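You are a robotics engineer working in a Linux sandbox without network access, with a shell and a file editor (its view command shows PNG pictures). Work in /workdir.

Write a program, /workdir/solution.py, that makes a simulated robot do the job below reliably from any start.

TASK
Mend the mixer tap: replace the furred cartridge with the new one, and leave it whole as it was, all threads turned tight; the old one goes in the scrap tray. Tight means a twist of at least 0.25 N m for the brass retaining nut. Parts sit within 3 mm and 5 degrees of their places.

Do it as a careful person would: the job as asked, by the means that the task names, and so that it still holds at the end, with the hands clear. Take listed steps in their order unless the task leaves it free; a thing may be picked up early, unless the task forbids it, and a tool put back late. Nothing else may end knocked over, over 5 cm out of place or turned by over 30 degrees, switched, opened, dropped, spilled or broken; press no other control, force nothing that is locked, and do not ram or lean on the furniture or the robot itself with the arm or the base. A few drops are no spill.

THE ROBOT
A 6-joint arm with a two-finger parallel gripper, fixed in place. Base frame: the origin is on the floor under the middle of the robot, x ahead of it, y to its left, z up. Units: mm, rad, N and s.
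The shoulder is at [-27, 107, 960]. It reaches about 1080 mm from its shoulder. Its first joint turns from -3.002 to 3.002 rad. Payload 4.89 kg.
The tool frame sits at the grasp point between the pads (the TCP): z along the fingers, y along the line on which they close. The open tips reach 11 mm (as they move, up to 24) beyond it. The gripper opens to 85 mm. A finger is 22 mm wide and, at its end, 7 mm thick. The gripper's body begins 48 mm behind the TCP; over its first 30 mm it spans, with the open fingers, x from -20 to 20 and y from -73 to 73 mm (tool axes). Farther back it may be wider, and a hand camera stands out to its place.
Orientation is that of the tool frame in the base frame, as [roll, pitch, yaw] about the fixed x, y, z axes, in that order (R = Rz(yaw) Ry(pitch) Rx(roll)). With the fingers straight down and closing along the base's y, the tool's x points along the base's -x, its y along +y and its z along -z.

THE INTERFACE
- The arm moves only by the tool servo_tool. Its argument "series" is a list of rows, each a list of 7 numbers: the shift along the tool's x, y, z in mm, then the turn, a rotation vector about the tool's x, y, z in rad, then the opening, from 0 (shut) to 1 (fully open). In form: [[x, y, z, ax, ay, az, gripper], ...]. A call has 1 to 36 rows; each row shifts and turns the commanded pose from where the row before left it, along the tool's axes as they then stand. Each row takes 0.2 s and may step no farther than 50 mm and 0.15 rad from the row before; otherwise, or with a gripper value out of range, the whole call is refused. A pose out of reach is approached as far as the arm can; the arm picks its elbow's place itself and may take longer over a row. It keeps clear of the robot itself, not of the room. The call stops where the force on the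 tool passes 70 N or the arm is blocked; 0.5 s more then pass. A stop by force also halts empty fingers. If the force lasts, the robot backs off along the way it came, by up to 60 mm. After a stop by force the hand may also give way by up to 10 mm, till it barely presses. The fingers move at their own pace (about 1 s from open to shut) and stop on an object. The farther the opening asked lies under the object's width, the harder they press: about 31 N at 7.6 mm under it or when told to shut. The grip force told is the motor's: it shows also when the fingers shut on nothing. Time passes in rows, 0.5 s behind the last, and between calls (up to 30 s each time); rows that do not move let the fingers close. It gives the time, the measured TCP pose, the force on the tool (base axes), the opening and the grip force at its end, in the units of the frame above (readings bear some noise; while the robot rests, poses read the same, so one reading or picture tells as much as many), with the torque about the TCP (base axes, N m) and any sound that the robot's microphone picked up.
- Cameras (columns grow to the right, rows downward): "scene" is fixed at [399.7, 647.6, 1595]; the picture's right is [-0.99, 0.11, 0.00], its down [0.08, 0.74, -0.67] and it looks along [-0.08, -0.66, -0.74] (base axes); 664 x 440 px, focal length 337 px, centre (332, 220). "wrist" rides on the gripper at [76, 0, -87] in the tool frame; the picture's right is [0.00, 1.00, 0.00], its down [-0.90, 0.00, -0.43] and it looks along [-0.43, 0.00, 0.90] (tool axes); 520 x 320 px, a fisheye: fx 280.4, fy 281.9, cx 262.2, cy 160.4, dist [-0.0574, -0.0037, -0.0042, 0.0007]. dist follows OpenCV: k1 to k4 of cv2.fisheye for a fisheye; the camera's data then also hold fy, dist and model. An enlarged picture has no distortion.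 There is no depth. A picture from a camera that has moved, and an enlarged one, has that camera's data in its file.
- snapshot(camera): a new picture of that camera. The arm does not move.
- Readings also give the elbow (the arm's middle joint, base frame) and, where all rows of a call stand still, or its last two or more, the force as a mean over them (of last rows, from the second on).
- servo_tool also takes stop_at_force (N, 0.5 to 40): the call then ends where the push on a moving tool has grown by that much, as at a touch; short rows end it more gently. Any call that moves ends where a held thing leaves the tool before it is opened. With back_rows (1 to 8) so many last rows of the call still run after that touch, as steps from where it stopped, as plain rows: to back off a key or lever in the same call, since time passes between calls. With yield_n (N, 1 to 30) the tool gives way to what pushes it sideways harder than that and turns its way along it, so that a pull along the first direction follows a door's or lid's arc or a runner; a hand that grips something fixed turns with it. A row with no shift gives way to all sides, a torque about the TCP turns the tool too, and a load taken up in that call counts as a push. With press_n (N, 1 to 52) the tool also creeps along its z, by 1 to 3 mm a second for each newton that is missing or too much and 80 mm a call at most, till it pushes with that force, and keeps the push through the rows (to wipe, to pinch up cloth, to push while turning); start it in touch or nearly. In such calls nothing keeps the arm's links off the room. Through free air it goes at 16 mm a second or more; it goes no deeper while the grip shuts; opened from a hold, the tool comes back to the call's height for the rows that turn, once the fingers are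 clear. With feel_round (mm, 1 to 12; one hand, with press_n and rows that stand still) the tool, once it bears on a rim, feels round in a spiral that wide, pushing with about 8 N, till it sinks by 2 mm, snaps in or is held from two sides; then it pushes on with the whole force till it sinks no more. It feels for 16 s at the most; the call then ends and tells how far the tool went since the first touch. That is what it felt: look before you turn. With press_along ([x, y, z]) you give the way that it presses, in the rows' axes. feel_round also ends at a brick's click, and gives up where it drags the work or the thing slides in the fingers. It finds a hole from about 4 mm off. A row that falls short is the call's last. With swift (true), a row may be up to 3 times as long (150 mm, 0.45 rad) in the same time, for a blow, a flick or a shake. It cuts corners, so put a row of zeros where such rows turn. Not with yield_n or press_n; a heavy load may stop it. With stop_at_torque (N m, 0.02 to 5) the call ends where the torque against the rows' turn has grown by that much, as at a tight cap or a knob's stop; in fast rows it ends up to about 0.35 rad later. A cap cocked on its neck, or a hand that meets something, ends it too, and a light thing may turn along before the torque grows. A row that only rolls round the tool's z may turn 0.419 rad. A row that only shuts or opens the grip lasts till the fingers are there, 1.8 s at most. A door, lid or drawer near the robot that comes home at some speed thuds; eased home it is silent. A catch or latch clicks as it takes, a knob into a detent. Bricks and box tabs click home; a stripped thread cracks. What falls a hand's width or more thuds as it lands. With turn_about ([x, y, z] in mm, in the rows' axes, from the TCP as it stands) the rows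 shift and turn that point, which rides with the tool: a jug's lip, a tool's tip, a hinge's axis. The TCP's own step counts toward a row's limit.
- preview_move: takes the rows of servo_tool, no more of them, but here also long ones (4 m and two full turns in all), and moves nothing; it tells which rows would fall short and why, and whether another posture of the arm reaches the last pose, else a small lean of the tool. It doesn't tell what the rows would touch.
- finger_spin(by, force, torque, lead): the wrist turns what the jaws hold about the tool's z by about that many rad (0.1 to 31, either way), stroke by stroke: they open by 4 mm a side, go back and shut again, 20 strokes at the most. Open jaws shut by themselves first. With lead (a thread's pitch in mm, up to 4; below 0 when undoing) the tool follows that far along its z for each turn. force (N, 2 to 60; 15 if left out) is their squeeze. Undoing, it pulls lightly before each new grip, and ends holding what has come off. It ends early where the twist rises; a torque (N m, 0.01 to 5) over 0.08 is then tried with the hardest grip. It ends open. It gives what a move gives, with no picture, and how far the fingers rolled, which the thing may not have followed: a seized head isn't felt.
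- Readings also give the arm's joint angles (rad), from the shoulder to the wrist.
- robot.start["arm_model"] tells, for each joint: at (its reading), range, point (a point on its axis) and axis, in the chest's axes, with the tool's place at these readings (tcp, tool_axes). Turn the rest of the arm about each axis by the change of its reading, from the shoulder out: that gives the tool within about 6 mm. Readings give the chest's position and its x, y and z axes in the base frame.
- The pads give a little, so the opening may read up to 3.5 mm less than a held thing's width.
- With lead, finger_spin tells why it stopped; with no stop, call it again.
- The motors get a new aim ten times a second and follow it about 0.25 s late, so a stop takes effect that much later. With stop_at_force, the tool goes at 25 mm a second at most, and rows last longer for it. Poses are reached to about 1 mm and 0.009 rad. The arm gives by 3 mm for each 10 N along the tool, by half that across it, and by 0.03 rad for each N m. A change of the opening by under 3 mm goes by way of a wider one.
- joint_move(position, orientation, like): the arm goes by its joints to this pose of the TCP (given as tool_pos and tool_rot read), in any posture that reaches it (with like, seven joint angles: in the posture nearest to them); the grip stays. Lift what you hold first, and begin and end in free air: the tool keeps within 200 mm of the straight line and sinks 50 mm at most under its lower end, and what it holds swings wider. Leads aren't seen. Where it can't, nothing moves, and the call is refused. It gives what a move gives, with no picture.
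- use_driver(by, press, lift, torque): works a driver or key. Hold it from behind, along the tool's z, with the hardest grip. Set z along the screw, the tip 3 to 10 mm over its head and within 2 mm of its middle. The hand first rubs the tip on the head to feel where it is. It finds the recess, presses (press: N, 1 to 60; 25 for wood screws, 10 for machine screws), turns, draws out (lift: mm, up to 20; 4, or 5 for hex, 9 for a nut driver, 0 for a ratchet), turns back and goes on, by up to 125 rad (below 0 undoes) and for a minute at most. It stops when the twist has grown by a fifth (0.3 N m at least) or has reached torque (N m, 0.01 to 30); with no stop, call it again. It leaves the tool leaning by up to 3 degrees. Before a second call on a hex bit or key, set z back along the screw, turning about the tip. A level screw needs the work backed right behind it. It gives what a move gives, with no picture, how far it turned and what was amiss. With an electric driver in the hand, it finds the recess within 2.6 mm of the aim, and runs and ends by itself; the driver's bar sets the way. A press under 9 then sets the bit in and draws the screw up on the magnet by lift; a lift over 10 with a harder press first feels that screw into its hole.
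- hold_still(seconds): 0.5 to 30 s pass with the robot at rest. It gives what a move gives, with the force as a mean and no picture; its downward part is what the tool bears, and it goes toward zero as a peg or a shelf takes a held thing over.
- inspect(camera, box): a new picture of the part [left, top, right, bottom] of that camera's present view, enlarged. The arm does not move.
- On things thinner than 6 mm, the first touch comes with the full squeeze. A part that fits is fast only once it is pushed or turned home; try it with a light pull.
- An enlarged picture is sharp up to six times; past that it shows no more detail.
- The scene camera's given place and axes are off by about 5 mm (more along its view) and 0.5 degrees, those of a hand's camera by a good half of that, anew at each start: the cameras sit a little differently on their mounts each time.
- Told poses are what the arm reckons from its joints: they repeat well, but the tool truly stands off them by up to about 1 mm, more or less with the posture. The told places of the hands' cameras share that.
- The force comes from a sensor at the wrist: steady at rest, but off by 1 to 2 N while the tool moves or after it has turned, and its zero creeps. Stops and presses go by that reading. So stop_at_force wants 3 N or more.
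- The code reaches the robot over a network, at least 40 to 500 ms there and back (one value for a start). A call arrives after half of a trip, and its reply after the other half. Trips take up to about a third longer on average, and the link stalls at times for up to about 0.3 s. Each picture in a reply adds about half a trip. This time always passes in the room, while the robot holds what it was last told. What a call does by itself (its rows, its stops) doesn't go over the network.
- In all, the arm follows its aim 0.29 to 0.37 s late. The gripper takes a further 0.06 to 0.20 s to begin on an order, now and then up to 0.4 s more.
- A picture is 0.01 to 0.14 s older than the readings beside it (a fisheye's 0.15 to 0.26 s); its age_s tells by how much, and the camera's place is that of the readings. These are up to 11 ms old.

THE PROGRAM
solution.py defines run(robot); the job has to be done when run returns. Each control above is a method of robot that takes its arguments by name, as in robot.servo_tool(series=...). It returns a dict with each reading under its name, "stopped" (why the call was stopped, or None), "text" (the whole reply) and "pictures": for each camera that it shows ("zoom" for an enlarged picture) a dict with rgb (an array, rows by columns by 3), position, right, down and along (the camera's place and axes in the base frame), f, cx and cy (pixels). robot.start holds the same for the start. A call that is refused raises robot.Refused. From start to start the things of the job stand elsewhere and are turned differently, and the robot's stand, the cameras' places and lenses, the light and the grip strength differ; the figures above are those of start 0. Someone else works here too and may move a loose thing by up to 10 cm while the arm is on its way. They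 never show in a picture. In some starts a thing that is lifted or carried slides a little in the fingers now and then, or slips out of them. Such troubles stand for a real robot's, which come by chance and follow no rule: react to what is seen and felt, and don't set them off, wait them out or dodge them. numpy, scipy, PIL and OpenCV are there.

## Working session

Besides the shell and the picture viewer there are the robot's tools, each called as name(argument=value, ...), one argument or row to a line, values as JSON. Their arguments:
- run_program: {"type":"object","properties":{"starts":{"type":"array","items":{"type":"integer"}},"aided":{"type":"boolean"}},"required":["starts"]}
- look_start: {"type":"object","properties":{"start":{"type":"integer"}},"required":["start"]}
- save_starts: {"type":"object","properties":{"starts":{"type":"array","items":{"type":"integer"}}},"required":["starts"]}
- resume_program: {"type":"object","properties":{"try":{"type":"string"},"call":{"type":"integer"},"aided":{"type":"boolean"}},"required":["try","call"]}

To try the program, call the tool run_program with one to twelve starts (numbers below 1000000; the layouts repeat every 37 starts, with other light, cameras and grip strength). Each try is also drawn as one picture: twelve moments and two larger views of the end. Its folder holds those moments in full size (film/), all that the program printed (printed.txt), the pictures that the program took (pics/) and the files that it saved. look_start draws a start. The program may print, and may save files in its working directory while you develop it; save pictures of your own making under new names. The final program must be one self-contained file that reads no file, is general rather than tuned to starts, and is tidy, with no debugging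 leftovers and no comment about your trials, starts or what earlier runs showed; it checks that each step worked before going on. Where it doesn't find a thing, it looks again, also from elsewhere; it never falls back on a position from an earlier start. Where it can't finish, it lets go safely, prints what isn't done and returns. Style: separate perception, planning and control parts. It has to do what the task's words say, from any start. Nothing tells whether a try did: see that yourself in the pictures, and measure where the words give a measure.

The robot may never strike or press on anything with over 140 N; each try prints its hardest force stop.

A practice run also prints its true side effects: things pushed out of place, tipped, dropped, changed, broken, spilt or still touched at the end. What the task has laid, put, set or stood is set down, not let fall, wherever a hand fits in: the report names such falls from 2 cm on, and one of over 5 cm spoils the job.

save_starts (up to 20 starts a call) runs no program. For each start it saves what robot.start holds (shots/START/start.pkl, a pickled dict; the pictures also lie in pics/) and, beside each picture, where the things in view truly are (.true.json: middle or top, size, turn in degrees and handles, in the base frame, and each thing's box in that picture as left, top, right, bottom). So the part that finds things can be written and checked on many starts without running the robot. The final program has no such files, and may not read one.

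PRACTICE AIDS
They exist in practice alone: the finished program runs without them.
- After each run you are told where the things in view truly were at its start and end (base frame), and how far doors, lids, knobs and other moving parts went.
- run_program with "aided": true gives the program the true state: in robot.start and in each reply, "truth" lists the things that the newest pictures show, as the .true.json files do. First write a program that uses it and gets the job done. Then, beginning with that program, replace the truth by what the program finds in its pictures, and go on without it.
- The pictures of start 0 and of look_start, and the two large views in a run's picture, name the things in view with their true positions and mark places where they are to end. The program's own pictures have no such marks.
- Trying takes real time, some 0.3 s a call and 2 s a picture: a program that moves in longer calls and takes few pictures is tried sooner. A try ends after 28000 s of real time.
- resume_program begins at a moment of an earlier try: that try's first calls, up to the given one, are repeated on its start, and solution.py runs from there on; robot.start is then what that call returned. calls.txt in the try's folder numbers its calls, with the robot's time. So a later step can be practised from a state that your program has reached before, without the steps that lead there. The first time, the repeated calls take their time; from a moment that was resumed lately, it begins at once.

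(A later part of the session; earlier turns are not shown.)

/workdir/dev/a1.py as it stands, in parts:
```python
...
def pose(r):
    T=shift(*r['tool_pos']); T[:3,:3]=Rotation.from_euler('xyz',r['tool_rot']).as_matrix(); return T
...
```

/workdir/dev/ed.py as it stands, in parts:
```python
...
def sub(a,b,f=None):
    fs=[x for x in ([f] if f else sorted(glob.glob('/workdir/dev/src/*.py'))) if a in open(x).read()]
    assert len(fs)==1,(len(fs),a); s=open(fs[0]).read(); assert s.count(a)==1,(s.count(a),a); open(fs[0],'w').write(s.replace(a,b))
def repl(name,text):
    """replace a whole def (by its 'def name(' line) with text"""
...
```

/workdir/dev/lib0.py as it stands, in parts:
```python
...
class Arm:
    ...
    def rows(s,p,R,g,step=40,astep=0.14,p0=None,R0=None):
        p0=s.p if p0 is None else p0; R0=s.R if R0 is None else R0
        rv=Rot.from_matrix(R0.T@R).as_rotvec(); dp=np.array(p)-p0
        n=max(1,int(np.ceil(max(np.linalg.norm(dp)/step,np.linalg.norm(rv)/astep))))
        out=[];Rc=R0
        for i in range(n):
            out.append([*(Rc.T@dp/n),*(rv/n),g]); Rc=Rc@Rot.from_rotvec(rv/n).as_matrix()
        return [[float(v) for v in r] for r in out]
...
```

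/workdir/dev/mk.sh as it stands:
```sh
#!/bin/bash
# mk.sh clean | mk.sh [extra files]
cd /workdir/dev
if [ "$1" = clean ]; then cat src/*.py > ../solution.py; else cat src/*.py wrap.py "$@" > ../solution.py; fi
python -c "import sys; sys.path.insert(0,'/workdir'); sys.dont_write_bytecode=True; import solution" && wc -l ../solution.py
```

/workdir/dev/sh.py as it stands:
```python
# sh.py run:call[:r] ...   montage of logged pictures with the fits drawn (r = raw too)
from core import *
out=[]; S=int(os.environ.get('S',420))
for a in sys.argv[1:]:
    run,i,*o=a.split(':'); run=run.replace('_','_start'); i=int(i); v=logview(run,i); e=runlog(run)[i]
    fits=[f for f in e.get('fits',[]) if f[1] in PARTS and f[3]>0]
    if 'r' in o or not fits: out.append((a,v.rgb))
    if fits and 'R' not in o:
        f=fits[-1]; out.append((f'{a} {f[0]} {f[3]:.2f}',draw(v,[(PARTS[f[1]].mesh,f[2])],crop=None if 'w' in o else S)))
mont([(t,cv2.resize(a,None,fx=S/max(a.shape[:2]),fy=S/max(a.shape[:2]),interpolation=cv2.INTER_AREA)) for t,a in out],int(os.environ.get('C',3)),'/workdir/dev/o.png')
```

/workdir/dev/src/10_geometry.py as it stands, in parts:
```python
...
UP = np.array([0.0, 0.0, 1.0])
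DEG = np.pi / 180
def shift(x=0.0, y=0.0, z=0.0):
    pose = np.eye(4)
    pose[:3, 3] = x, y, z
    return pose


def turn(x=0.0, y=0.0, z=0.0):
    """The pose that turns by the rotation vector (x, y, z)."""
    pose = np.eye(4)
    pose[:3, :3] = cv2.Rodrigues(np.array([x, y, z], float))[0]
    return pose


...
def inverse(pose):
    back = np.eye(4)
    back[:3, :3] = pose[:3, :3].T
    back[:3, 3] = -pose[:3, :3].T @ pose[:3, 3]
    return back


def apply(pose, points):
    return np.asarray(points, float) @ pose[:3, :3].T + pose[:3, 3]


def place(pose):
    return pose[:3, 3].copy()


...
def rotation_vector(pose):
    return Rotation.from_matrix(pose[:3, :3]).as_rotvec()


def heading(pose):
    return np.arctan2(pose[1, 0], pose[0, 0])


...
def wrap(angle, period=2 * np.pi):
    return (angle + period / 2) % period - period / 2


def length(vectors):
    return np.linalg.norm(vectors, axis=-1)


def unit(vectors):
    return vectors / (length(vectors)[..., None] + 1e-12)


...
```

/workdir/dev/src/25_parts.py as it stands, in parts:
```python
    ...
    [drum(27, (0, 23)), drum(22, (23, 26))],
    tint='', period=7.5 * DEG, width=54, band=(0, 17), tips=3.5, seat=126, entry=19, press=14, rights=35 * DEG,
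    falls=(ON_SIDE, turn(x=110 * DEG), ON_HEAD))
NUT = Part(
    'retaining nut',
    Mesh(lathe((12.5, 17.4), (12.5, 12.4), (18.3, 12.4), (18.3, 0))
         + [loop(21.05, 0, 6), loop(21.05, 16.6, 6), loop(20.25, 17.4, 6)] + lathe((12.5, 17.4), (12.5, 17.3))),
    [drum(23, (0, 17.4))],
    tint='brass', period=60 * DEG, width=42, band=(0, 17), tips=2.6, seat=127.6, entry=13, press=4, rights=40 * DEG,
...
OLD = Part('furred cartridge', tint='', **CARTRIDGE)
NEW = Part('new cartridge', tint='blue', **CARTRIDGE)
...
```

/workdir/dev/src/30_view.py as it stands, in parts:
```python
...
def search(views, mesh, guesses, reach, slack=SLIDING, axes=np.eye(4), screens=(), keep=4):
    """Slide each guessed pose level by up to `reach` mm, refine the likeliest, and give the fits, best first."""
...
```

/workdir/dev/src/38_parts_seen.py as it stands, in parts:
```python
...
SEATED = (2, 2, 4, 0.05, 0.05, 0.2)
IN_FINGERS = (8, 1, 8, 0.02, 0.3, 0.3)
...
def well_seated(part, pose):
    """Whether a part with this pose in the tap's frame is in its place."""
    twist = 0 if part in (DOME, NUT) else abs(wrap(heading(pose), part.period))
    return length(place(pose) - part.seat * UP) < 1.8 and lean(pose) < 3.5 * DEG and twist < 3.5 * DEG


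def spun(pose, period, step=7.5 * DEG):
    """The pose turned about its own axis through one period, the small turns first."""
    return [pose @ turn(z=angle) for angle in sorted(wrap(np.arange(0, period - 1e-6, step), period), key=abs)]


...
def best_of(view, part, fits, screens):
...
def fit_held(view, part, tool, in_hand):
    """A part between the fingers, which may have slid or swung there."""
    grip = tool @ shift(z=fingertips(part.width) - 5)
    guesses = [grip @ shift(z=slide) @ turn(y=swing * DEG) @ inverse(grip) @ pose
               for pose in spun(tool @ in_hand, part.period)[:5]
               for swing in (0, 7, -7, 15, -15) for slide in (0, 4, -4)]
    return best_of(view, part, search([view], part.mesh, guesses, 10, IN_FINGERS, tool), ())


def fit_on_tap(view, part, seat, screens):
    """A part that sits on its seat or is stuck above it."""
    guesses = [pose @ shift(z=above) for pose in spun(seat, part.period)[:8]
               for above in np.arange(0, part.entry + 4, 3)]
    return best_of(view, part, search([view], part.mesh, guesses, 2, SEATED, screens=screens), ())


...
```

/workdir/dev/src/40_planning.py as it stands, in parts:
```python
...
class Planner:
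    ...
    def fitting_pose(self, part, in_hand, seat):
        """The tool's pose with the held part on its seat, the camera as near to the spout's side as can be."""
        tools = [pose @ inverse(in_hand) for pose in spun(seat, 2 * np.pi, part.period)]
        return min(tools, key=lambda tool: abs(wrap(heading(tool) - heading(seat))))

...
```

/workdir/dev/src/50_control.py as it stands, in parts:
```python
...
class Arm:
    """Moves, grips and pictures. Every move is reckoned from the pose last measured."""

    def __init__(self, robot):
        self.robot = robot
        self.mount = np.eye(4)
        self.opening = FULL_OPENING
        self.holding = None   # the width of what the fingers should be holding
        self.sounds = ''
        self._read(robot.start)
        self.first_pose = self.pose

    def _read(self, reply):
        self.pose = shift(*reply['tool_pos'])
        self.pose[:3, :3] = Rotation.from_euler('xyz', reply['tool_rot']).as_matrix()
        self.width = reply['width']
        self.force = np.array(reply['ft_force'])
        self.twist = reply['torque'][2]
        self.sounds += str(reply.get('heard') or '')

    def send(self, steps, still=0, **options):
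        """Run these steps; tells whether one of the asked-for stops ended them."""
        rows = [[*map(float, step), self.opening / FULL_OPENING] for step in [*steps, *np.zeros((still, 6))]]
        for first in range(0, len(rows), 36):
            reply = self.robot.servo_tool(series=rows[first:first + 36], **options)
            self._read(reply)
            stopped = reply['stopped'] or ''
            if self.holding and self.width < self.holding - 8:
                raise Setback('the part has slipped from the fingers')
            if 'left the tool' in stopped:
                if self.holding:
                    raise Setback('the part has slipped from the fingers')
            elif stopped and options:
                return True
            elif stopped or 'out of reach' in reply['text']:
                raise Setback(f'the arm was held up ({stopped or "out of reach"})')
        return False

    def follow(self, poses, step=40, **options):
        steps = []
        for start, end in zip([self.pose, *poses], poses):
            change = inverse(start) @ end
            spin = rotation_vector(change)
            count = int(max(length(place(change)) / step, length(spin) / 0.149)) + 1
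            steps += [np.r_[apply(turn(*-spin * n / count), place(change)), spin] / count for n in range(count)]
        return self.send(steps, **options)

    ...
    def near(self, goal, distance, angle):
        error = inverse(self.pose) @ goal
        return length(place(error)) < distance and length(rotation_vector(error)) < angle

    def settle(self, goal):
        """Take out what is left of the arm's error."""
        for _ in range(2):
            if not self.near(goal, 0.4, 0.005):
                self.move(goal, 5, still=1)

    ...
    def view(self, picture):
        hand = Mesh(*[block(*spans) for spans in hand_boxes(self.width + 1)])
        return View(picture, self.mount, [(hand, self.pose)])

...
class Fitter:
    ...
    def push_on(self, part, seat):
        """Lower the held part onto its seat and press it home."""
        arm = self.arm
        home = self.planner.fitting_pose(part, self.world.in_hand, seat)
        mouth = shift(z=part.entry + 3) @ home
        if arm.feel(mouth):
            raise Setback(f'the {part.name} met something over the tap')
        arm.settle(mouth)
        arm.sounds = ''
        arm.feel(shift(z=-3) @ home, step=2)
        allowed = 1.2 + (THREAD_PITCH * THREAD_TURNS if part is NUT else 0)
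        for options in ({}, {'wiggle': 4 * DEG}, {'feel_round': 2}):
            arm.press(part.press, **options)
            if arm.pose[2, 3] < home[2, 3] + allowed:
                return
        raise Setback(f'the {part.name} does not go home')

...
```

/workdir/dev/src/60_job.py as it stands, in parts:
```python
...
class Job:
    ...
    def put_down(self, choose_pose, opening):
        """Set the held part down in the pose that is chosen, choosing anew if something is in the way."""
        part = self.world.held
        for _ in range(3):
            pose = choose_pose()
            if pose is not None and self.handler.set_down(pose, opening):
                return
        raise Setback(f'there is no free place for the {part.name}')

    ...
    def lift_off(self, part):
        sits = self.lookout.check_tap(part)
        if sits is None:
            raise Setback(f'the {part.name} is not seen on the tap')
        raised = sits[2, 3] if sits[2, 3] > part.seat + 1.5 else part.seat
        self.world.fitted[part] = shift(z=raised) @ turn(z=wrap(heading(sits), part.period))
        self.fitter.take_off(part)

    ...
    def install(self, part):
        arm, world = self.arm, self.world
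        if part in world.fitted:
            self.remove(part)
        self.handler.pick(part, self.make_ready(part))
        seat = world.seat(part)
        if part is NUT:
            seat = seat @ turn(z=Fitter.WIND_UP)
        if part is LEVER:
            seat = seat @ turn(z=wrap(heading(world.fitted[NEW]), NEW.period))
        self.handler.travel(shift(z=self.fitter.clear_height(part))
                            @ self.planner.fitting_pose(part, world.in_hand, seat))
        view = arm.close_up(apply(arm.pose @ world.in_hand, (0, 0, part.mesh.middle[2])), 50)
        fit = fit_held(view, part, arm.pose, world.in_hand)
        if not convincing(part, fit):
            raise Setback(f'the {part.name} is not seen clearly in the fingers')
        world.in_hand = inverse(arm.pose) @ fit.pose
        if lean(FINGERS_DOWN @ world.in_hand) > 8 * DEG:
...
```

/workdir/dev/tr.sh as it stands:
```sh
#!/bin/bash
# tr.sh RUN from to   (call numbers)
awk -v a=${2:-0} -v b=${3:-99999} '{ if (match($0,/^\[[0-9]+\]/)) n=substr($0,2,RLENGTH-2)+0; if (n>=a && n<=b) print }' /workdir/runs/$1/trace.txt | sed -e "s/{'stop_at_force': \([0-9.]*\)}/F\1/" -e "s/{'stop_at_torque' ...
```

View /workdir/dev/o.png

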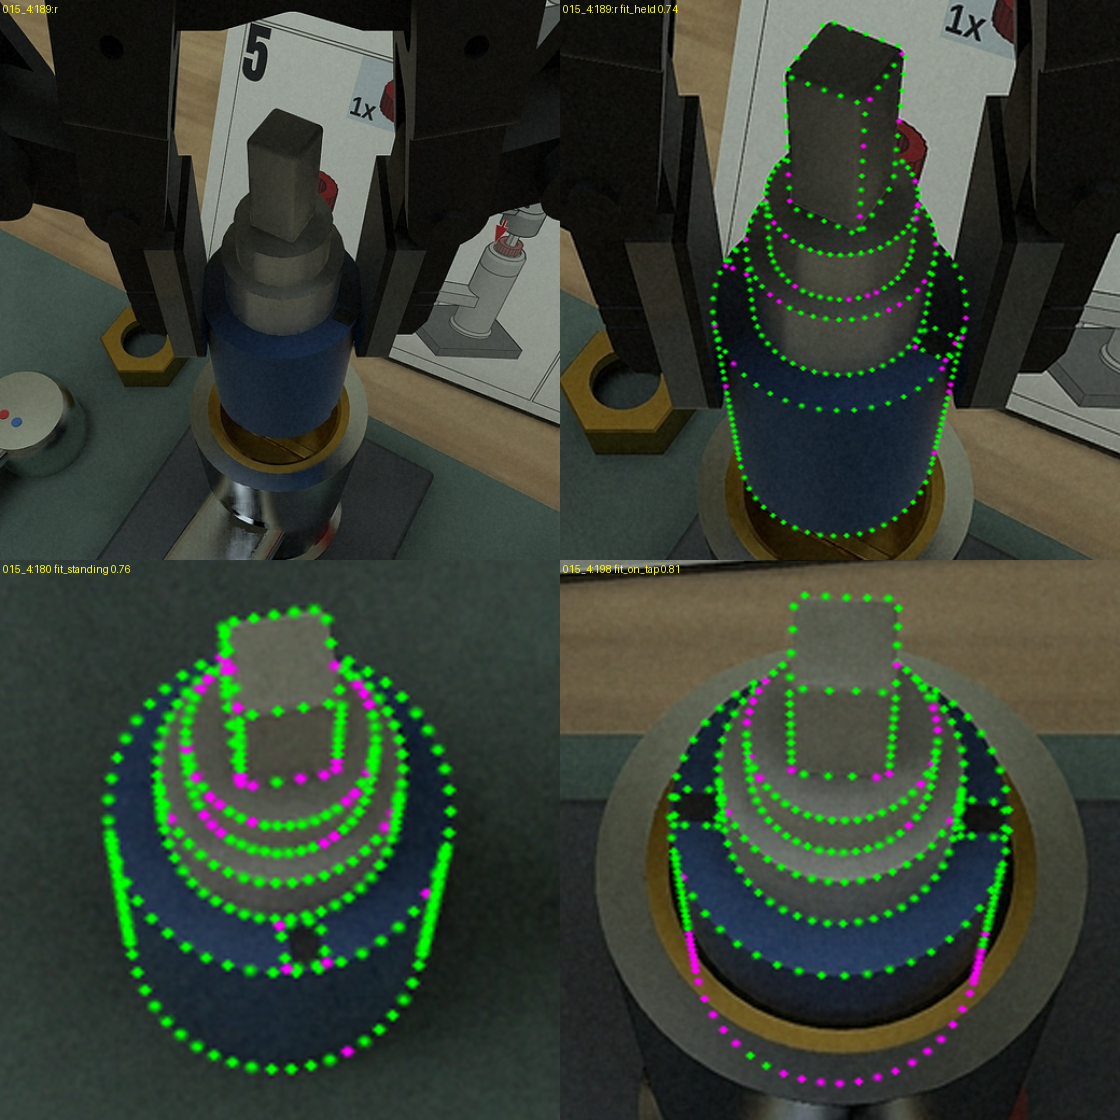

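```bash
cd /workdir/dev; grep -n -B3 "limiter ring -> Fit" ../runs/015_start19/trace.txt | grep -E "inspect|Fit.*ring|ring ->|TRUE heat" | cut -c1-150; grep -n snapshot ../runs/015_start19/trace.txt
```

```text
98:  * fit_on_tap limiter ring -> Fit([ 850.7 -321.1  902.4] b[  1.2   0.3 154. ] h14.6 l2.1 q=0.71 seen=189) 0.3s
116-[69] look_at/close_up inspect
117-     TRUE heat limiter ring [713.0, -354.0, 754.0] -135.0 0 [749.0, 760.0]
118:  * fit_standing limiter ring -> Fit([ 712.7 -354.6  748.4] b[ 75.3 121.4  -0. ] h0.2 l0.0 q=0.82 seen=229) 0.1s
396-[271] look_at/close_up inspect
397:  * fit_standing limiter ring -> Fit([ 712.7 -354.8  748.4] b[ 75.2 121.6  -0. ] h0.3 l0.0 q=0.80 seen=229) 0.1s
409-[281] install/close_up inspect
410-     TRUE heat limiter ring [852.0, -324.0, 949.0] -136.0 0 [943.0, 954.0]
411:  * fit_held limiter ring -> Fit([ 852.1 -325.4  940.8] b[ -2.9   2.4 192.4] h-0.7 l1.0 q=0.64 seen=217) 0.2s
421-     TRUE heat limiter ring [852.0, -323.0, 906.0] -135.0 0 [901.0, 912.0]
424:  * fit_on_tap limiter ring -> Fit([ 851.  -323.4  900.1] b[ -0.7   1.7 151.7] h-0.3 l0.6 q=0.62 seen=188) 0.2s
7:[2] glide/snapshot snapshot
15:[5] overview/snapshot snapshot
17:[7] overview/snapshot snapshot
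20:[9] overview/snapshot snapshot
227:[150] check_tray/snapshot snapshot
```

```bash
cd /workdir/dev; W=120 ./tr.sh 015_start19 53 53;  W=120 ./tr.sh 015_start19 282 292; OMP_NUM_THREADS=1 S=400 C=4 python sh.py 015_19:53:r 015_19:281:r 015_19:290:r 015_19:69:r
```

```text
[53] check_tap/close_up inspect
 TRUE heat limiter ring [852.0 -321.0 906.0] -135.0 0 [901.0 912.0]
 TRUE brass retaining nut [852.0 -321.0 885.0] -135.0 0 [877.0 894.0]
 TRUE furred cartridge [852.0 -321.0 887.0] -135.0 0 [847.0 927.0]
 * fit_tap -> Fit([ 852.1 -322.4 747.6] b[-0.7 0.2 -0.8] h-0.0 l0.0 q=0.77 seen=1135) 0.3s
 * fit_on_tap limiter ring -> Fit([ 850.7 -321.1 902.4] b[ 1.2 0.3 154. ] h14.6 l2.1 q=0.71 seen=189) 0.3s
 * check_tap limiter ring -> [ 1.9 0.1 154. ] r[ 0.9 -1.9 14.7] 0.7s
[282] push_on/feel n8 F5 t=580.0 p=[851.8 -323.7 938.4] F=[0.4 0.1 0.0] Tz=-0.01 w=32.0 j6=0.246 
[283] push_on/settle n2 t=581.2 p=[851.8 -322.6 938.5] F=[0.6 -0.1 0.0] Tz=0.0 w=32.0 j6=0.241 
[284] push_on/settle n2 t=582.5 p=[852.0 -323.8 938.5] F=[0.7 0.1 0.5] Tz=-0.01 w=32.0 j6=0.248 
[285] push_on/feel n7 F5 t=585.2 p=[851.8 -323.2 925.7] F=[0.8 -0.3 -0.2] Tz=0.02 w=32.0 j6=0.241 STOP7
[286] push_on/press n16 {'press_n': 6} t=589.2 p=[851.6 -323.1 925.4] F=[2.3 -0.1 6.4] Tz=0.01 w=32.0 j6=0.241 
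[287] let_go/open n1 t=591.0 p=[851.5 -323.1 925.4] F=[-0.3 -0.3 -0.4] Tz=0.01 w=47.5 j6=0.241 
[288] install/let_go n4 t=592.6 p=[851.9 -323.5 977.2] F=[-0.6 0.5 -0.5] Tz=0.0 w=47.5 j6=0.239 
[289] look_from/travel n2 t=594.0 p=[851.3 -323.1 983.3] F=[0.0 0.3 -1.1] Tz=-0.01 w=85.2 j6=0.25 
[290] check_tap/close_up inspect
 TRUE heat limiter ring [852.0 -323.0 906.0] -135.0 0 [901.0 912.0]
 TRUE mixer tap body [835.0 -306.0 812.0] -135.0 0 [749.0 875.0]
 * fit_tap -> Fit([ 852.1 -323.9 747.7] b[-1.8 1.3 -0.7] h-0.5 l0.0 q=0.77 seen=1124) 0.2s
 * fit_on_tap limiter ring -> Fit([ 851. -323.4 900.1] b[ -0.7 1.7 151.7] h-0.3 l0.6 q=0.62 seen=188) 0.2s
 * check_tap limiter ring -> [ 1.1 0.4 151.7] r[-0.2 -0.6 0.2] 0.5s
>>> Done: fit the limiter ring.
[291] look_from/travel n6 t=596.8 p=[870.1 -170.7 909.2] F=[-0.3 -0.2 -0.6] Tz=0.0 w=85.2 j6=0.424 
[292] look_at/close_up inspect
 * fit_standing lever -> Fit([ 889.3 -190.3 748.3] b[ 66.2 -119.6 -0.1] h0.4 l0.1 q=0.66 seen=525) 0.1s
 * examine lever -> [ 889.3 -190.3 748.3] b[ 66.2 -119.6 -0.1] h0.4 l0.1 0.2s
 * fitting_grasp lever -> Grasp([ 0. 0. 23.3] z[0.0 -0.0 -1.0] y[0.0 -1.0 0.0] 65) 0.0s
```

View /workdir/dev/o.png

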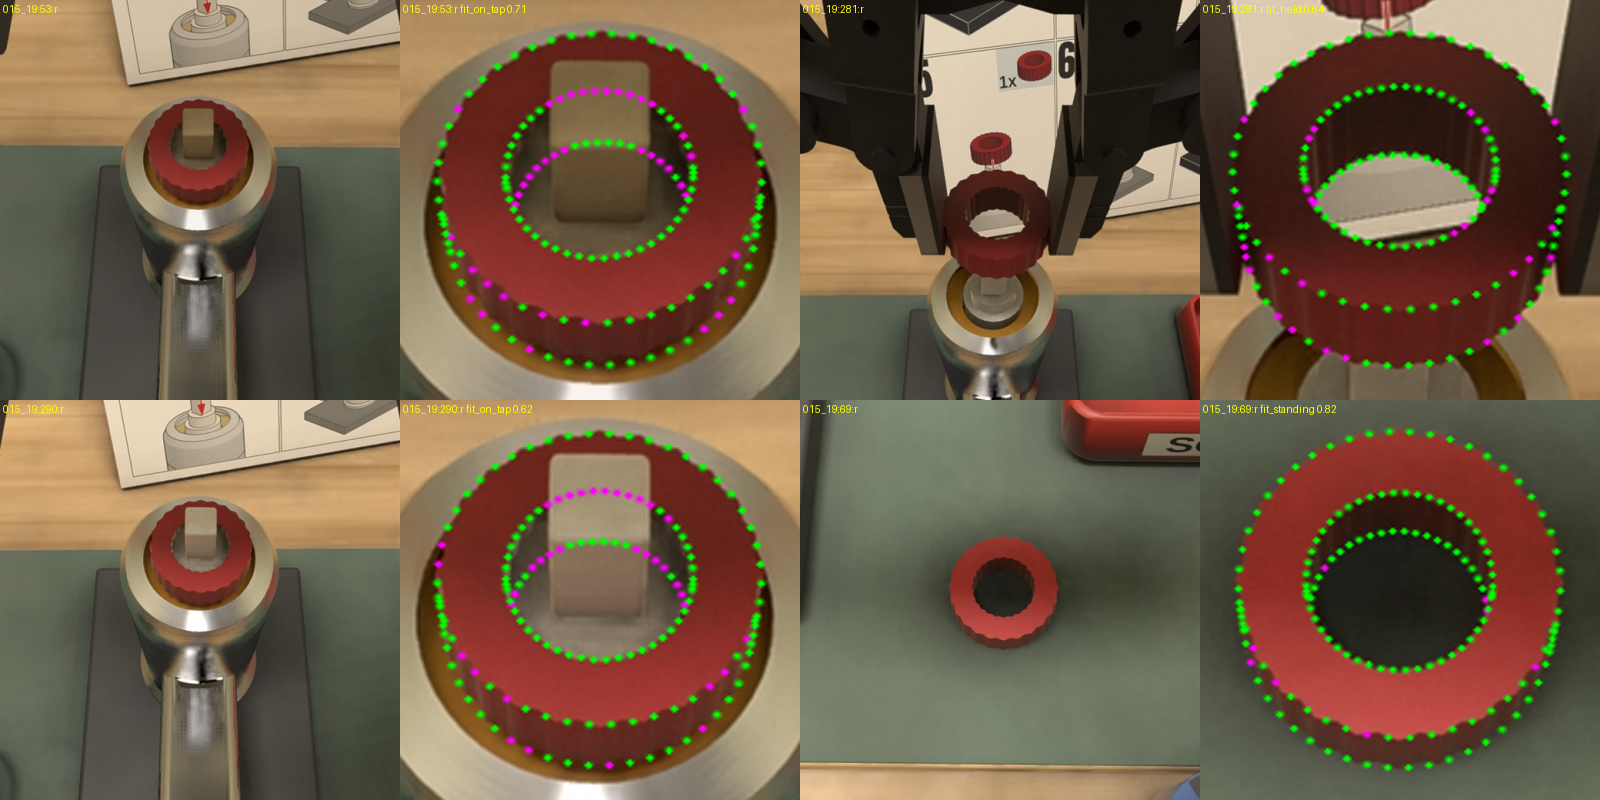

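```bash
cd /workdir/dev; cp -r src src_015; cat > e1.py <<'EOF'
from ed import *
# ---- aim tracking
sub('''    """Moves, grips and pictures. Every move is reckoned from the pose last measured."""
''','''    """Moves, grips and pictures. `pose` is what the arm measures, `aim` the best guess at its commanded pose."""
''')
sub('''        self.first_pose = self.pose
''','''        self.first_pose = self.aim = self.pose
''')
sub('''        for first in range(0, len(rows), 36):
            reply = self.robot.servo_tool(series=rows[first:first + 36], **options)
            self._read(reply)
            stopped = reply['stopped'] or ''
''','''        for step in steps:
            self.aim = self.aim @ shift(*step[:3]) @ turn(*step[3:])
        for first in range(0, len(rows), 36):
            reply = self.robot.servo_tool(series=rows[first:first + 36], **options)
            self._read(reply)
            stopped = reply['stopped'] or ''
            if stopped:
                self.aim = self.pose
''')
sub('''        steps = []
        for start, end in zip([self.pose, *poses], poses):
''','''        self.aim = blend(self.aim, self.pose, 0.4) if self.near(self.aim, 1.8, 0.02) else self.pose
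        steps = []
        for start, end in zip([self.aim, *poses], poses):
''')
sub('''        for _ in range(2):
            if not self.near(goal, 0.4, 0.005):
''','''        for _ in range(3):
            if not self.near(goal, 0.6, 0.007):
''')
sub('''def heading(pose):''','''def blend(pose, other, share):
    change = inverse(pose) @ other
    return pose @ shift(*share * place(change)) @ turn(*share * rotation_vector(change))


def heading(pose):''')
# ---- believed distance and turn
sub("period=7.5 * DEG","period=0.1 * DEG")
repl('fit_standing','''
def steadied(view, part, fit, believed):
    """Keep what a picture cannot tell: the turn by whole periods, and the distance of a part that has not moved."""
    middle = apply(fit.pose, part.mesh.middle)
    sight, offset = unit(middle - view.eye), apply(believed, part.mesh.middle) - middle
    farther = offset @ sight
    if abs(farther) < 3 and length(offset - farther * sight) < 1.3:
        fit.pose = shift(*farther * sight) @ fit.pose
    angle = heading(inverse(fit.pose) @ believed)
    fit.pose = fit.pose @ turn(z=angle - wrap(angle, part.period))
    return fit


def fit_standing(view, part, pose, screens):
    """A part that stands about where it is believed to."""
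    fits = search([view], part.mesh, spun(pose, part.period)[:5], 12, screens=screens, keep=2)
    return steadied(view, part, best_of(view, part, fits, screens), pose)
''')
sub('''    return best_of(view, part, search([view], part.mesh, guesses, 10, IN_FINGERS, tool), ())
''','''    fits = search([view], part.mesh, guesses, 10, IN_FINGERS, tool)
    fit = steadied(view, part, best_of(view, part, fits, ()), tool @ in_hand)
    angle = heading(inverse(fit.pose) @ tool @ in_hand)
    if abs(angle) < 4 * DEG:
        fit.pose = fit.pose @ turn(z=angle / 2)
    return fit
''')
sub('''    return best_of(view, part, search([view], part.mesh, guesses, 2, SEATED, screens=screens), ())
''','''    fits = search([view], part.mesh, guesses, 2, SEATED, screens=screens)
    return steadied(view, part, best_of(view, part, fits, ()), seat)
''')
sub("part.seat * UP) < 1.8","part.seat * UP) < 2.4")
sub('''        tools = [pose @ inverse(in_hand) for pose in spun(seat, 2 * np.pi, part.period)]
''','''        poses = spun(seat, 2 * np.pi, part.period) if part in (OLD, NEW, NUT) else [seat]
        tools = [pose @ inverse(in_hand) for pose in poses]
''')
sub("allowed = 1.2 + (","allowed = 2 + (")
sub("if arm.pose[2, 3] < home[2, 3] + allowed:","if 'snap' in arm.sounds or arm.pose[2, 3] < home[2, 3] + allowed:")
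sub("part.seat + 1.5 else","part.seat + 2.4 else")
sub("seat = seat @ turn(z=wrap(heading(world.fitted[NEW]), NEW.period))","seat = seat @ turn(z=wrap(heading(world.fitted[NEW]), NEW.period) / 2)")
EOF
python e1.py && ./mk.sh
```

```text
1935 ../solution.py
```

run_program(
  starts=[0,1,2,3,5,6,7,10,13,16,17,28],
  aided=true,
)

```text
start 0: the program ran to its end; ended at 353 s after 138 calls; force stops 0; side effects: mixer lever on the floor; picture: runs/016_start0/film.png
truly, at the start (base frame, mm): new cartridge middle [763.0, 234.0, 789.0], turned 28.0 degrees; chrome dome cover middle [830.0, 375.0, 888.0], turned -90.0 degrees; tap lever middle [804.0, 375.0, 923.0], turned -90.0 degrees; scrap tray top [845.0, 180.0, 753.0], turned -90.0 degrees
truly, at the end (base frame, mm): new cartridge middle [763.0, 234.0, 789.0], turned 28.0 degrees; heat limiter ring middle [830.0, 375.0, 906.0], turned -91.0 degrees; brass retaining nut middle [830.0, 375.0, 885.0], turned -90.0 degrees; chrome dome cover middle [830.0, 375.0, 888.0], turned -90.0 degrees; tap lever middle [258.0, 39.0, 21.0], turned -166.0 degrees; furred cartridge middle [830.0, 375.0, 887.0], turned -90.0 degrees; scrap tray top [845.0, 180.0, 753.0], turned -90.0 degrees; scrap tray middle [845.0, 180.0, 764.0], turned -90.0 degrees; mixer tap body middle [806.0, 375.0, 812.0], turned -90.0 degrees; tap repair work board middle [805.0, 375.0, 744.0], turned -90.0 degrees; mixer tap leaflet middle [1060.0, 417.0, 873.0], turned -93.0 degrees
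>>> Setback (take off the lever): the part has slipped from the fingers.
>>> While clearing the hand: the part has slipped from the fingers.
>>> Stopped: the lever is nowhere to be seen. Not done: take off the lever; take off the limiter ring; take off the dome; take off the retaining nut; put the furred cartridge in the scrap tray; fit the new cartridge; fit the retaining nut; fit the dome; fit the limiter ring; fit the lever; see that the furred cartridge is still in the tray.
calls 139 cpu 121

start 1: the program ran to its end; ended at 666 s after 341 calls; force stops 0; side effects: none; picture: runs/016_start1/film.png
truly, at the start (base frame, mm): new cartridge middle [668.0, -337.0, 789.0], turned 128.0 degrees; chrome dome cover middle [852.0, -322.0, 888.0], turned -135.0 degrees; tap lever middle [834.0, -304.0, 923.0], turned -135.0 degrees; scrap tray top [725.0, -470.0, 753.0], turned -135.0 degrees
truly, at the end (base frame, mm): chrome dome cover middle [853.0, -322.0, 888.0], turned -133.0 degrees; tap lever middle [833.0, -305.0, 923.0], turned -131.0 degrees; furred cartridge middle [726.0, -470.0, 793.0], turned -135.0 degrees; scrap tray top [725.0, -470.0, 753.0], turned -135.0 degrees; scrap tray middle [725.0, -470.0, 764.0], turned -135.0 degrees; mixer tap body middle [835.0, -306.0, 812.0], turned -132.0 degrees; tap repair work board middle [835.0, -304.0, 744.0], turned -135.0 degrees; mixer tap leaflet middle [1073.0, -478.0, 873.0], turned -145.0 degrees
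>>> Setback (take off the limiter ring): the part has slipped from the fingers.
>>> While clearing the hand: the part has slipped from the fingers.
>>> Setback (fit the retaining nut): the retaining nut does not go home.
>>> The nut was tightened to 0.47 N m.
calls 342 cpu 41

start 2: the program ran to its end; ended at 401 s after 204 calls; force stops 0; side effects: none; picture: runs/016_start2/film.png
truly, at the start (base frame, mm): new cartridge middle [654.0, -186.0, 780.0], turned 110.0 degrees; chrome dome cover middle [530.0, -225.0, 888.0], turned -90.0 degrees; tap lever middle [504.0, -225.0, 923.0], turned -90.0 degrees; scrap tray top [545.0, -420.0, 753.0], turned -90.0 degrees; mixer tap body middle [506.0, -225.0, 812.0], turned -90.0 degrees; mixer tap leaflet middle [829.0, -236.0, 873.0], turned -97.0 degrees
truly, at the end (base frame, mm): new cartridge middle [531.0, -226.0, 887.0], turned 90.0 degrees; heat limiter ring middle [445.0, -355.0, 754.0], turned -90.0 degrees; brass retaining nut middle [446.0, -436.0, 758.0], turned -30.0 degrees; chrome dome cover middle [475.0, -6.0, 762.0], turned -90.0 degrees; tap lever middle [510.0, -95.0, 770.0], turned -90.0 degrees; furred cartridge middle [546.0, -421.0, 793.0], turned -91.0 degrees; scrap tray top [545.0, -420.0, 753.0], turned -90.0 degrees; mixer tap body middle [507.0, -226.0, 812.0], turned -90.0 degrees; tap repair work board middle [505.0, -225.0, 744.0], turned -90.0 degrees; scrap tray middle [545.0, -420.0, 764.0], turned -90.0 degrees; mixer tap leaflet middle [829.0, -236.0, 873.0], turned -97.0 degrees
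>>> Setback (fit the new cartridge): the new cartridge does not sit right.
>>> Setback (fit the new cartridge): the new cartridge is not seen on the tap.
>>> Setback (fit the new cartridge): the new cartridge is not seen on the tap.
>>> Setback (fit the new cartridge): the new cartridge is not seen on the tap.
>>> Setback (fit the new cartridge): the new cartridge is not seen on the tap.
>>> Setback (fit the new cartridge): the new cartridge is not seen on the tap.
>>> Stopped: it went wrong too often. Not done: fit the new cartridge; fit the retaining nut; fit the dome; fit the limiter ring; fit the lever; see that the furred cartridge is still in the tray.
calls 205 cpu 35

start 3: the program ran to its end; ended at 961 s after 445 calls; force stops 0; side effects: none; picture: runs/016_start3/film.png
truly, at the start (base frame, mm): new cartridge middle [711.0, -326.0, 789.0], turned -99.0 degrees; chrome dome cover middle [781.0, -251.0, 888.0], turned -135.0 degrees; tap lever middle [763.0, -233.0, 923.0], turned -135.0 degrees; scrap tray top [591.0, -360.0, 753.0], turned -133.0 degrees; scrap tray middle [591.0, -360.0, 764.0], turned -133.0 degrees
truly, at the end (base frame, mm): new cartridge middle [780.0, -250.0, 887.0], turned -136.0 degrees; heat limiter ring middle [891.0, -64.0, 754.0], turned -135.0 degrees; brass retaining nut middle [780.0, -250.0, 885.0], turned -133.0 degrees; chrome dome cover middle [784.0, -247.0, 897.0], turned -16.0 degrees; tap lever middle [852.0, -139.0, 770.0], turned -135.0 degrees; furred cartridge middle [589.0, -360.0, 793.0], turned -135.0 degrees; scrap tray top [590.0, -359.0, 753.0], turned -133.0 degrees; scrap tray middle [590.0, -359.0, 764.0], turned -133.0 degrees; mixer tap body middle [763.0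, -233.0, 812.0], turned -135.0 degrees; tap repair work board middle [763.0, -233.0, 744.0], turned -135.0 degrees; mixer tap leaflet middle [993.0, -318.0, 873.0], turned -137.0 degrees
>>> The nut was tightened to 0.53 N m.
>>> Setback (fit the dome): the fingers met something on their way to a part.
>>> Setback (fit the dome): the dome does not go home.
>>> While clearing the hand: there is no free place for the dome.
>>> Setback (fit the dome): the fingers closed to 39 mm on a part of 54 mm.
>>> Stopped: the dome is nowhere to be seen. Not done: fit the dome; fit the limiter ring; fit the lever; see that the furred cartridge is still in the tray.
calls 446 cpu 155

start 5: the program ran to its end; ended at 780 s after 342 calls; force stops 0; side effects: none; picture: runs/016_start5/film.png
truly, at the start (base frame, mm): new cartridge middle [638.0, 215.0, 758.0], turned -95.0 degrees; chrome dome cover middle [830.0, 375.0, 888.0], turned -90.0 degrees; tap lever middle [804.0, 375.0, 923.0], turned -90.0 degrees; scrap tray top [794.0, 168.0, 753.0], turned -101.0 degrees
truly, at the end (base frame, mm): new cartridge middle [736.0, 275.0, 789.0], turned -172.0 degrees; heat limiter ring middle [736.0, 585.0, 754.0], turned -90.0 degrees; brass retaining nut middle [825.0, 475.0, 758.0], turned -150.0 degrees; chrome dome cover middle [844.0, 264.0, 762.0], turned -30.0 degrees; tap lever middle [740.0, 495.0, 770.0], turned -90.0 degrees; furred cartridge middle [795.0, 168.0, 793.0], turned -90.0 degrees; scrap tray top [794.0, 168.0, 753.0], turned -101.0 degrees; mixer tap body middle [807.0, 375.0, 812.0], turned -90.0 degrees; scrap tray middle [794.0, 168.0, 764.0], turned -101.0 degrees; tap repair work board middle [805.0, 375.0, 744.0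], turned -90.0 degrees; mixer tap leaflet middle [1095.0, 375.0, 873.0], turned -86.0 degrees
>>> Setback (fit the new cartridge): the new cartridge does not go home.
>>> Setback (fit the new cartridge): the new cartridge does not go home.
>>> Setback (fit the new cartridge): the new cartridge does not go home.
>>> Setback (fit the new cartridge): the new cartridge does not go home.
>>> Setback (fit the new cartridge): the new cartridge does not go home.
>>> Setback (fit the new cartridge): the new cartridge does not go home.
>>> Stopped: it went wrong too often. Not done: fit the new cartridge; fit the retaining nut; fit the dome; fit the limiter ring; fit the lever; see that the furred cartridge is still in the tray.
calls 343 cpu 37

start 6: the program ran to its end; ended at 644 s after 309 calls; force stops 0; side effects: none; picture: runs/016_start6/film.png
truly, at the start (base frame, mm): new cartridge middle [605.0, 84.0, 780.0], turned -91.0 degrees; chrome dome cover middle [780.0, 225.0, 888.0], turned -90.0 degrees; tap lever middle [754.0, 225.0, 923.0], turned -90.0 degrees; scrap tray top [754.0, 21.0, 753.0], turned 15.0 degrees
truly, at the end (base frame, mm): chrome dome cover middle [780.0, 226.0, 888.0], turned -90.0 degrees; tap lever middle [754.0, 226.0, 923.0], turned -90.0 degrees; furred cartridge middle [754.0, 22.0, 793.0], turned -91.0 degrees; scrap tray top [754.0, 21.0, 753.0], turned 15.0 degrees; scrap tray middle [754.0, 21.0, 764.0], turned 15.0 degrees; mixer tap body middle [756.0, 226.0, 812.0], turned -90.0 degrees; tap repair work board middle [755.0, 225.0, 744.0], turned -90.0 degrees; mixer tap leaflet middle [1033.0, 289.0, 873.0], turned -73.0 degrees
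>>> The nut was tightened to 0.49 N m.
calls 310 cpu 39

start 7: the program ran to its end; ended at 733 s after 368 calls; force stops 0; side effects: none; picture: runs/016_start7/film.png
truly, at the start (base frame, mm): new cartridge middle [670.0, -367.0, 789.0], turned -31.0 degrees; chrome dome cover middle [817.0, -357.0, 888.0], turned -135.0 degrees; tap lever middle [799.0, -339.0, 923.0], turned -135.0 degrees; scrap tray top [630.0, -466.0, 753.0], turned -144.0 degrees
truly, at the end (base frame, mm): chrome dome cover middle [819.0, -358.0, 888.0], turned 0.0 degrees; tap lever middle [801.0, -339.0, 923.0], turned -135.0 degrees; furred cartridge middle [631.0, -466.0, 793.0], turned -140.0 degrees; scrap tray top [631.0, -466.0, 753.0], turned -144.0 degrees; scrap tray middle [631.0, -466.0, 764.0], turned -144.0 degrees; mixer tap body middle [802.0, -341.0, 812.0], turned -135.0 degrees; tap repair work board middle [800.0, -339.0, 744.0], turned -135.0 degrees; mixer tap leaflet middle [961.0, -592.0, 873.0], turned -134.0 degrees
>>> Setback (take off the retaining nut): the part has slipped from the fingers.
>>> While clearing the hand: the part has slipped from the fingers.
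>>> The nut was tightened to 0.47 N m.
>>> Setback (fit the dome): the part has slipped from the fingers.
>>> While clearing the hand: the part has slipped from the fingers.
>>> Setback (fit the limiter ring): the fingers closed to 17 mm on a part of 32 mm.
calls 369 cpu 53

start 10: the program ran to its end; ended at 644 s after 331 calls; force stops 0; side effects: none; picture: runs/016_start10/film.png
truly, at the start (base frame, mm): new cartridge middle [703.0, -201.0, 758.0], turned 42.0 degrees; chrome dome cover middle [852.0, -321.0, 888.0], turned -135.0 degrees; tap lever middle [834.0, -303.0, 923.0], turned -135.0 degrees; scrap tray top [725.0, -470.0, 753.0], turned -135.0 degrees
truly, at the end (base frame, mm): chrome dome cover middle [853.0, -323.0, 888.0], turned -135.0 degrees; tap lever middle [835.0, -305.0, 923.0], turned -135.0 degrees; furred cartridge middle [725.0, -470.0, 793.0], turned -136.0 degrees; scrap tray top [725.0, -471.0, 753.0], turned -135.0 degrees; scrap tray middle [725.0, -471.0, 764.0], turned -135.0 degrees; mixer tap body middle [836.0, -307.0, 812.0], turned -135.0 degrees; tap repair work board middle [835.0, -304.0, 744.0], turned -135.0 degrees; mixer tap leaflet middle [1048.0, -532.0, 873.0], turned -134.0 degrees
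>>> The nut was tightened to 0.56 N m.
calls 332 cpu 40

start 13: the program ran to its end; ended at 178 s after 70 calls; force stops 0; side effects: none; picture: runs/016_start13/film.png
truly, at the start (base frame, mm): new cartridge middle [824.0, 294.0, 758.0], turned 73.0 degrees; chrome dome cover middle [680.0, 325.0, 888.0], turned -90.0 degrees; tap lever middle [654.0, 325.0, 923.0], turned -90.0 degrees; scrap tray top [705.0, 181.0, 753.0], turned -101.0 degrees
truly, at the end (base frame, mm): new cartridge middle [824.0, 294.0, 758.0], turned 73.0 degrees; chrome dome cover middle [680.0, 325.0, 888.0], turned -90.0 degrees; tap lever middle [654.0, 325.0, 923.0], turned -90.0 degrees; scrap tray top [705.0, 181.0, 753.0], turned -101.0 degrees; mixer tap leaflet middle [939.0, 422.0, 873.0], turned -82.0 degrees; mixer tap body middle [656.0, 325.0, 812.0], turned -90.0 degrees; scrap tray middle [705.0, 181.0, 764.0], turned -101.0 degrees; tap repair work board middle [655.0, 325.0, 744.0], turned -90.0 degrees
>>> Setback (stand the new cartridge ready): the new cartridge lies where the hand cannot get at it.
>>> Setback (stand the new cartridge ready): the new cartridge lies where the hand cannot get at it.
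>>> Setback (stand the new cartridge ready): the new cartridge lies where the hand cannot get at it.
>>> Setback (stand the new cartridge ready): the new cartridge lies where the hand cannot get at it.
>>> Setback (stand the new cartridge ready): the new cartridge lies where the hand cannot get at it.
>>> Setback (stand the new cartridge ready): the new cartridge lies where the hand cannot get at it.
>>> Stopped: it went wrong too often. Not done: stand the new cartridge ready; take off the lever; take off the limiter ring; take off the dome; take off the retaining nut; put the furred cartridge in the scrap tray; fit the new cartridge; fit the retaining nut; fit the dome; fit the limiter ring; fit the lever; see that the furred cartridge is still in the tray.
calls 71 cpu 37

start 16: the program ran to its end; ended at 737 s after 407 calls; force stops 0; side effects: none; picture: runs/016_start16/film.png
truly, at the start (base frame, mm): new cartridge middle [651.0, 213.0, 757.0], turned 95.0 degrees; chrome dome cover middle [830.0, 375.0, 888.0], turned -90.0 degrees; tap lever middle [804.0, 375.0, 923.0], turned -90.0 degrees; scrap tray top [845.0, 180.0, 753.0], turned -90.0 degrees
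truly, at the end (base frame, mm): chrome dome cover middle [832.0, 374.0, 888.0], turned -90.0 degrees; tap lever middle [806.0, 374.0, 923.0], turned -90.0 degrees; furred cartridge middle [846.0, 179.0, 793.0], turned -90.0 degrees; scrap tray top [846.0, 180.0, 753.0], turned -90.0 degrees; scrap tray middle [846.0, 180.0, 764.0], turned -90.0 degrees; mixer tap body middle [808.0, 374.0, 812.0], turned -90.0 degrees; tap repair work board middle [806.0, 375.0, 744.0], turned -90.0 degrees; mixer tap leaflet middle [1124.0, 390.0, 873.0], turned -99.0 degrees
>>> The nut was tightened to 0.53 N m.
>>> Setback (fit the limiter ring): the limiter ring does not sit right.
>>> Setback (fit the limiter ring): the limiter ring does not sit right.
calls 408 cpu 47

start 17: the program ran to its end; ended at 612 s after 317 calls; force stops 0; side effects: none; picture: runs/016_start17/film.png
truly, at the start (base frame, mm): new cartridge middle [707.0, -325.0, 789.0], turned -62.0 degrees; chrome dome cover middle [781.0, -251.0, 888.0], turned -135.0 degrees; tap lever middle [763.0, -233.0, 923.0], turned -135.0 degrees; scrap tray top [654.0, -399.0, 753.0], turned -135.0 degrees; mixer tap body middle [765.0, -234.0, 812.0], turned -135.0 degrees
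truly, at the end (base frame, mm): chrome dome cover middle [783.0, -251.0, 888.0], turned -136.0 degrees; tap lever middle [765.0, -232.0, 923.0], turned -136.0 degrees; furred cartridge middle [654.0, -400.0, 793.0], turned -135.0 degrees; scrap tray top [655.0, -399.0, 753.0], turned -135.0 degrees; scrap tray middle [655.0, -399.0, 764.0], turned -135.0 degrees; mixer tap body middle [766.0, -234.0, 812.0], turned -135.0 degrees; mixer tap leaflet middle [928.0, -429.0, 873.0], turned -127.0 degrees; tap repair work board middle [764.0, -233.0, 744.0], turned -135.0 degrees
>>> The nut was tightened to 0.45 N m.
calls 318 cpu 39

start 28: the program ran to its end; ended at 796 s after 427 calls; force stops 0; side effects: none; picture: runs/016_start28/film.png
truly, at the start (base frame, mm): new cartridge middle [861.0, 275.0, 789.0], turned 132.0 degrees; chrome dome cover middle [830.0, 375.0, 888.0], turned -90.0 degrees; tap lever middle [804.0, 375.0, 923.0], turned -90.0 degrees; scrap tray top [707.0, 194.0, 753.0], turned 113.0 degrees
truly, at the end (base frame, mm): chrome dome cover middle [830.0, 376.0, 888.0], turned 90.0 degrees; tap lever middle [804.0, 375.0, 923.0], turned -90.0 degrees; furred cartridge middle [722.0, 187.0, 793.0], turned -71.0 degrees; scrap tray top [707.0, 194.0, 753.0], turned 113.0 degrees; scrap tray middle [707.0, 194.0, 764.0], turned 113.0 degrees; mixer tap body middle [806.0, 376.0, 812.0], turned -90.0 degrees; tap repair work board middle [805.0, 375.0, 744.0], turned -90.0 degrees; mixer tap leaflet middle [1100.0, 255.0, 873.0], turned -103.0 degrees
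>>> The nut was tightened to 0.46 N m.
>>> Setback (fit the dome): the fingers met something on their way to a part.
>>> Setback (fit the limiter ring): the limiter ring does not sit right.
>>> Setback (fit the limiter ring): the limiter ring does not sit right.
>>> Setback (fit the lever): the part has slipped from the fingers.
>>> While clearing the hand: the part has slipped from the fingers.
calls 428 cpu 57
```

```bash
cd /workdir/dev; W=190 ./tr.sh 016_start0 33 48; echo; grep -n "Setback" ../runs/016_start2/trace.txt | head -1; W=170 ./tr.sh 016_start2 170 180
```

```text
[33] look_from/travel n2 t=73.2 p=[691.1 233.9 948.7] F=[0.1 0.2 -0.3] Tz=-0.04 w=85.2 j6=0.164 
[34] look_from/travel n7 t=75.5 p=[829.6 374.2 982.9] F=[-0.3 0.2 -0.4] Tz=0.0 w=85.2 j6=0.3 
[35] check_tap/close_up inspect
 * fit_tap -> Fit([830.2 374.8 748.3] b[-0.4 -0.3 -0.5] h0.0 l0.1 q=0.86 seen=558) 0.2s
 * fit_on_tap lever -> Fit([830. 374.4 901.8] b[ -0.3 0. 153. ] h0.0 l0.3 q=0.84 seen=496) 0.7s
 * check_tap lever -> [ 0.2 0.4 153. ] r[-0.2 0.3 0. ] 1.1s
[36] close_on/travel n2 t=78.3 p=[830.5 374.7 980.2] F=[-0.1 0.6 -0.4] Tz=0.0 w=65.3 j6=0.298 
[37] close_on/feel n11 F5 t=81.4 p=[830.8 374.7 926.4] F=[-0.1 -0.5 0.4] Tz=0.0 w=65.3 j6=0.298 
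[38] close_on/settle n2 t=82.7 p=[830.2 374.4 925.5] F=[0.1 -0.1 0.2] Tz=0.01 w=65.3 j6=0.291 
[39] close_on/settle n2 t=84.0 p=[830.2 374.5 925.5] F=[-0.2 -0.5 0.3] Tz=0.02 w=65.3 j6=0.291 
[40] close_on/settle n2 t=85.3 p=[830.3 374.5 925.5] F=[-0.2 -0.3 0.2] Tz=0.0 w=65.3 j6=0.298 
[41] close_on/grip n1 t=87.0 p=[830.3 374.5 925.6] F=[-0.3 0.0 0.1] Tz=0.0 w=48.8 j6=0.298 
[42] lift_off/take_off n5 t=88.8 p=[830.6 374.8 932.7] F=[-0.5 -0.2 -1.5] Tz=-0.01 w=48.8 j6=0.298 pop 
[43] lift_off/take_off n6 t=91.2 p=[830.1 374.9 967.5] F=[0.0 -0.4 -0.2] Tz=-0.01 w=34.5 j6=0.298 thud stopped in row 6: the held thing left the tool; the commanded pose is now the measured 
>>> Setback (take off the lever): the part has slipped from the fingers.
[44] attempt/recover n6 t=93.3 p=[830.1 374.9 967.4] F=[0.0 -0.5 -0.4] Tz=-0.02 w=34.5 j6=0.298 
>>> While clearing the hand: the part has slipped from the fingers.
[45] let_go/open n1 t=95.0 p=[830.1 374.9 967.4] F=[-0.1 -0.3 -0.2] Tz=-0.01 w=50.4 j6=0.298 
[46] recover/let_go n3 t=96.5 p=[830.0 375.0 1001.9] F=[0.1 -0.5 -0.1] Tz=-0.01 w=50.4 j6=0.298 
[47] look_from/travel n4 t=98.2 p=[791.7 374.4 1060.8] F=[-0.1 -0.4 -0.4] Tz=0.01 w=85.2 j6=0.328 
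[48] look_at/close_up inspect
 TRUE heat limiter ring [830.0 375.0 906.0] -91.0 0 [901.0 912.0]
 TRUE brass retaining nut [830.0 375.0 885.0] -90.0 0 [877.0 894.0]
 TRUE tap lever [258.0 39.0 21.0] -166.0 0 [0.0 41.0]
 TRUE furred cartridge [830.0 375.0 887.0] -90.0 0 [847.0 927.0]

269:>>> Setback (fit the new cartridge): the new cartridge does not sit right.
[170] push_on/feel n4 F5 t=342.1 p=[531.0 -226.7 931.5] F=[0.3 -0.3 0.5] Tz=0.01 w=34.7 j6=0.108 
[171] push_on/feel n18 F5 t=346.7 p=[530.9 -226.4 900.2] F=[0.3 0.4 0.0] Tz=0.0 w=34.7 j6=0.108 STOP18
[172] push_on/press n16 {'press_n': 10} t=350.7 p=[531.1 -226.5 900.1] F=[-2.0 1.7 11.3] Tz=-0.01 w=34.7 j6=0.11 
[173] let_go/open n1 t=352.5 p=[531.1 -226.4 900.2] F=[-0.5 0.0 -0.9] Tz=-0.01 w=51.5 j6=0.108 
[174] install/let_go n4 t=354.1 p=[530.8 -226.4 950.1] F=[0.0 0.0 -1.0] Tz=-0.02 w=51.5 j6=0.108 
[175] look_from/travel n7 t=356.4 p=[530.7 -226.2 983.8] F=[-0.6 1.8 -1.1] Tz=-0.02 w=85.1 j6=-0.705 
[176] check_tap/close_up inspect
 TRUE new cartridge [531.0 -226.0 887.0] 90.0 0 [847.0 927.0]
 TRUE brass retaining nut [446.0 -436.0 758.0] -30.0 0 [749.0 766.0]
 * fit_tap -> Fit([ 530.9 -226.1 748.6] b[-0.8 0.5 -0.2] h-0.2 l0.0 q=0.79 seen=1106) 0.2s
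 * fit_on_tap new cartridge -> Fit([0. 0. 0.] b[ 530.5 -224.7 -748.8] h0.1 l0.0 q=0.00 seen=0) 0.9s
 * check_tap new cartridge -> None 1.1s
>>> Setback (fit the new cartridge): the new cartridge does not sit right.
[177] attempt/recover n6 t=359.8 p=[530.8 -226.3 983.9] F=[-1.3 1.9 -1.1] Tz=-0.01 w=85.1 j6=-0.705 
[178] let_go/open n1 t=360.8 p=[530.8 -226.3 983.9] F=[-0.6 1.5 -1.0] Tz=-0.02 w=85.1 j6=-0.705 
[179] recover/let_go n4 t=362.4 p=[530.6 -226.3 1038.4] F=[-0.5 1.6 -0.8] Tz=-0.01 w=85.1 j6=-0.705 
[180] look_from/travel n3 t=363.8 p=[531.2 -225.3 984.1] F=[0.0 1.3 -0.7] Tz=0.01 w=85.1 j6=-0.703 
```

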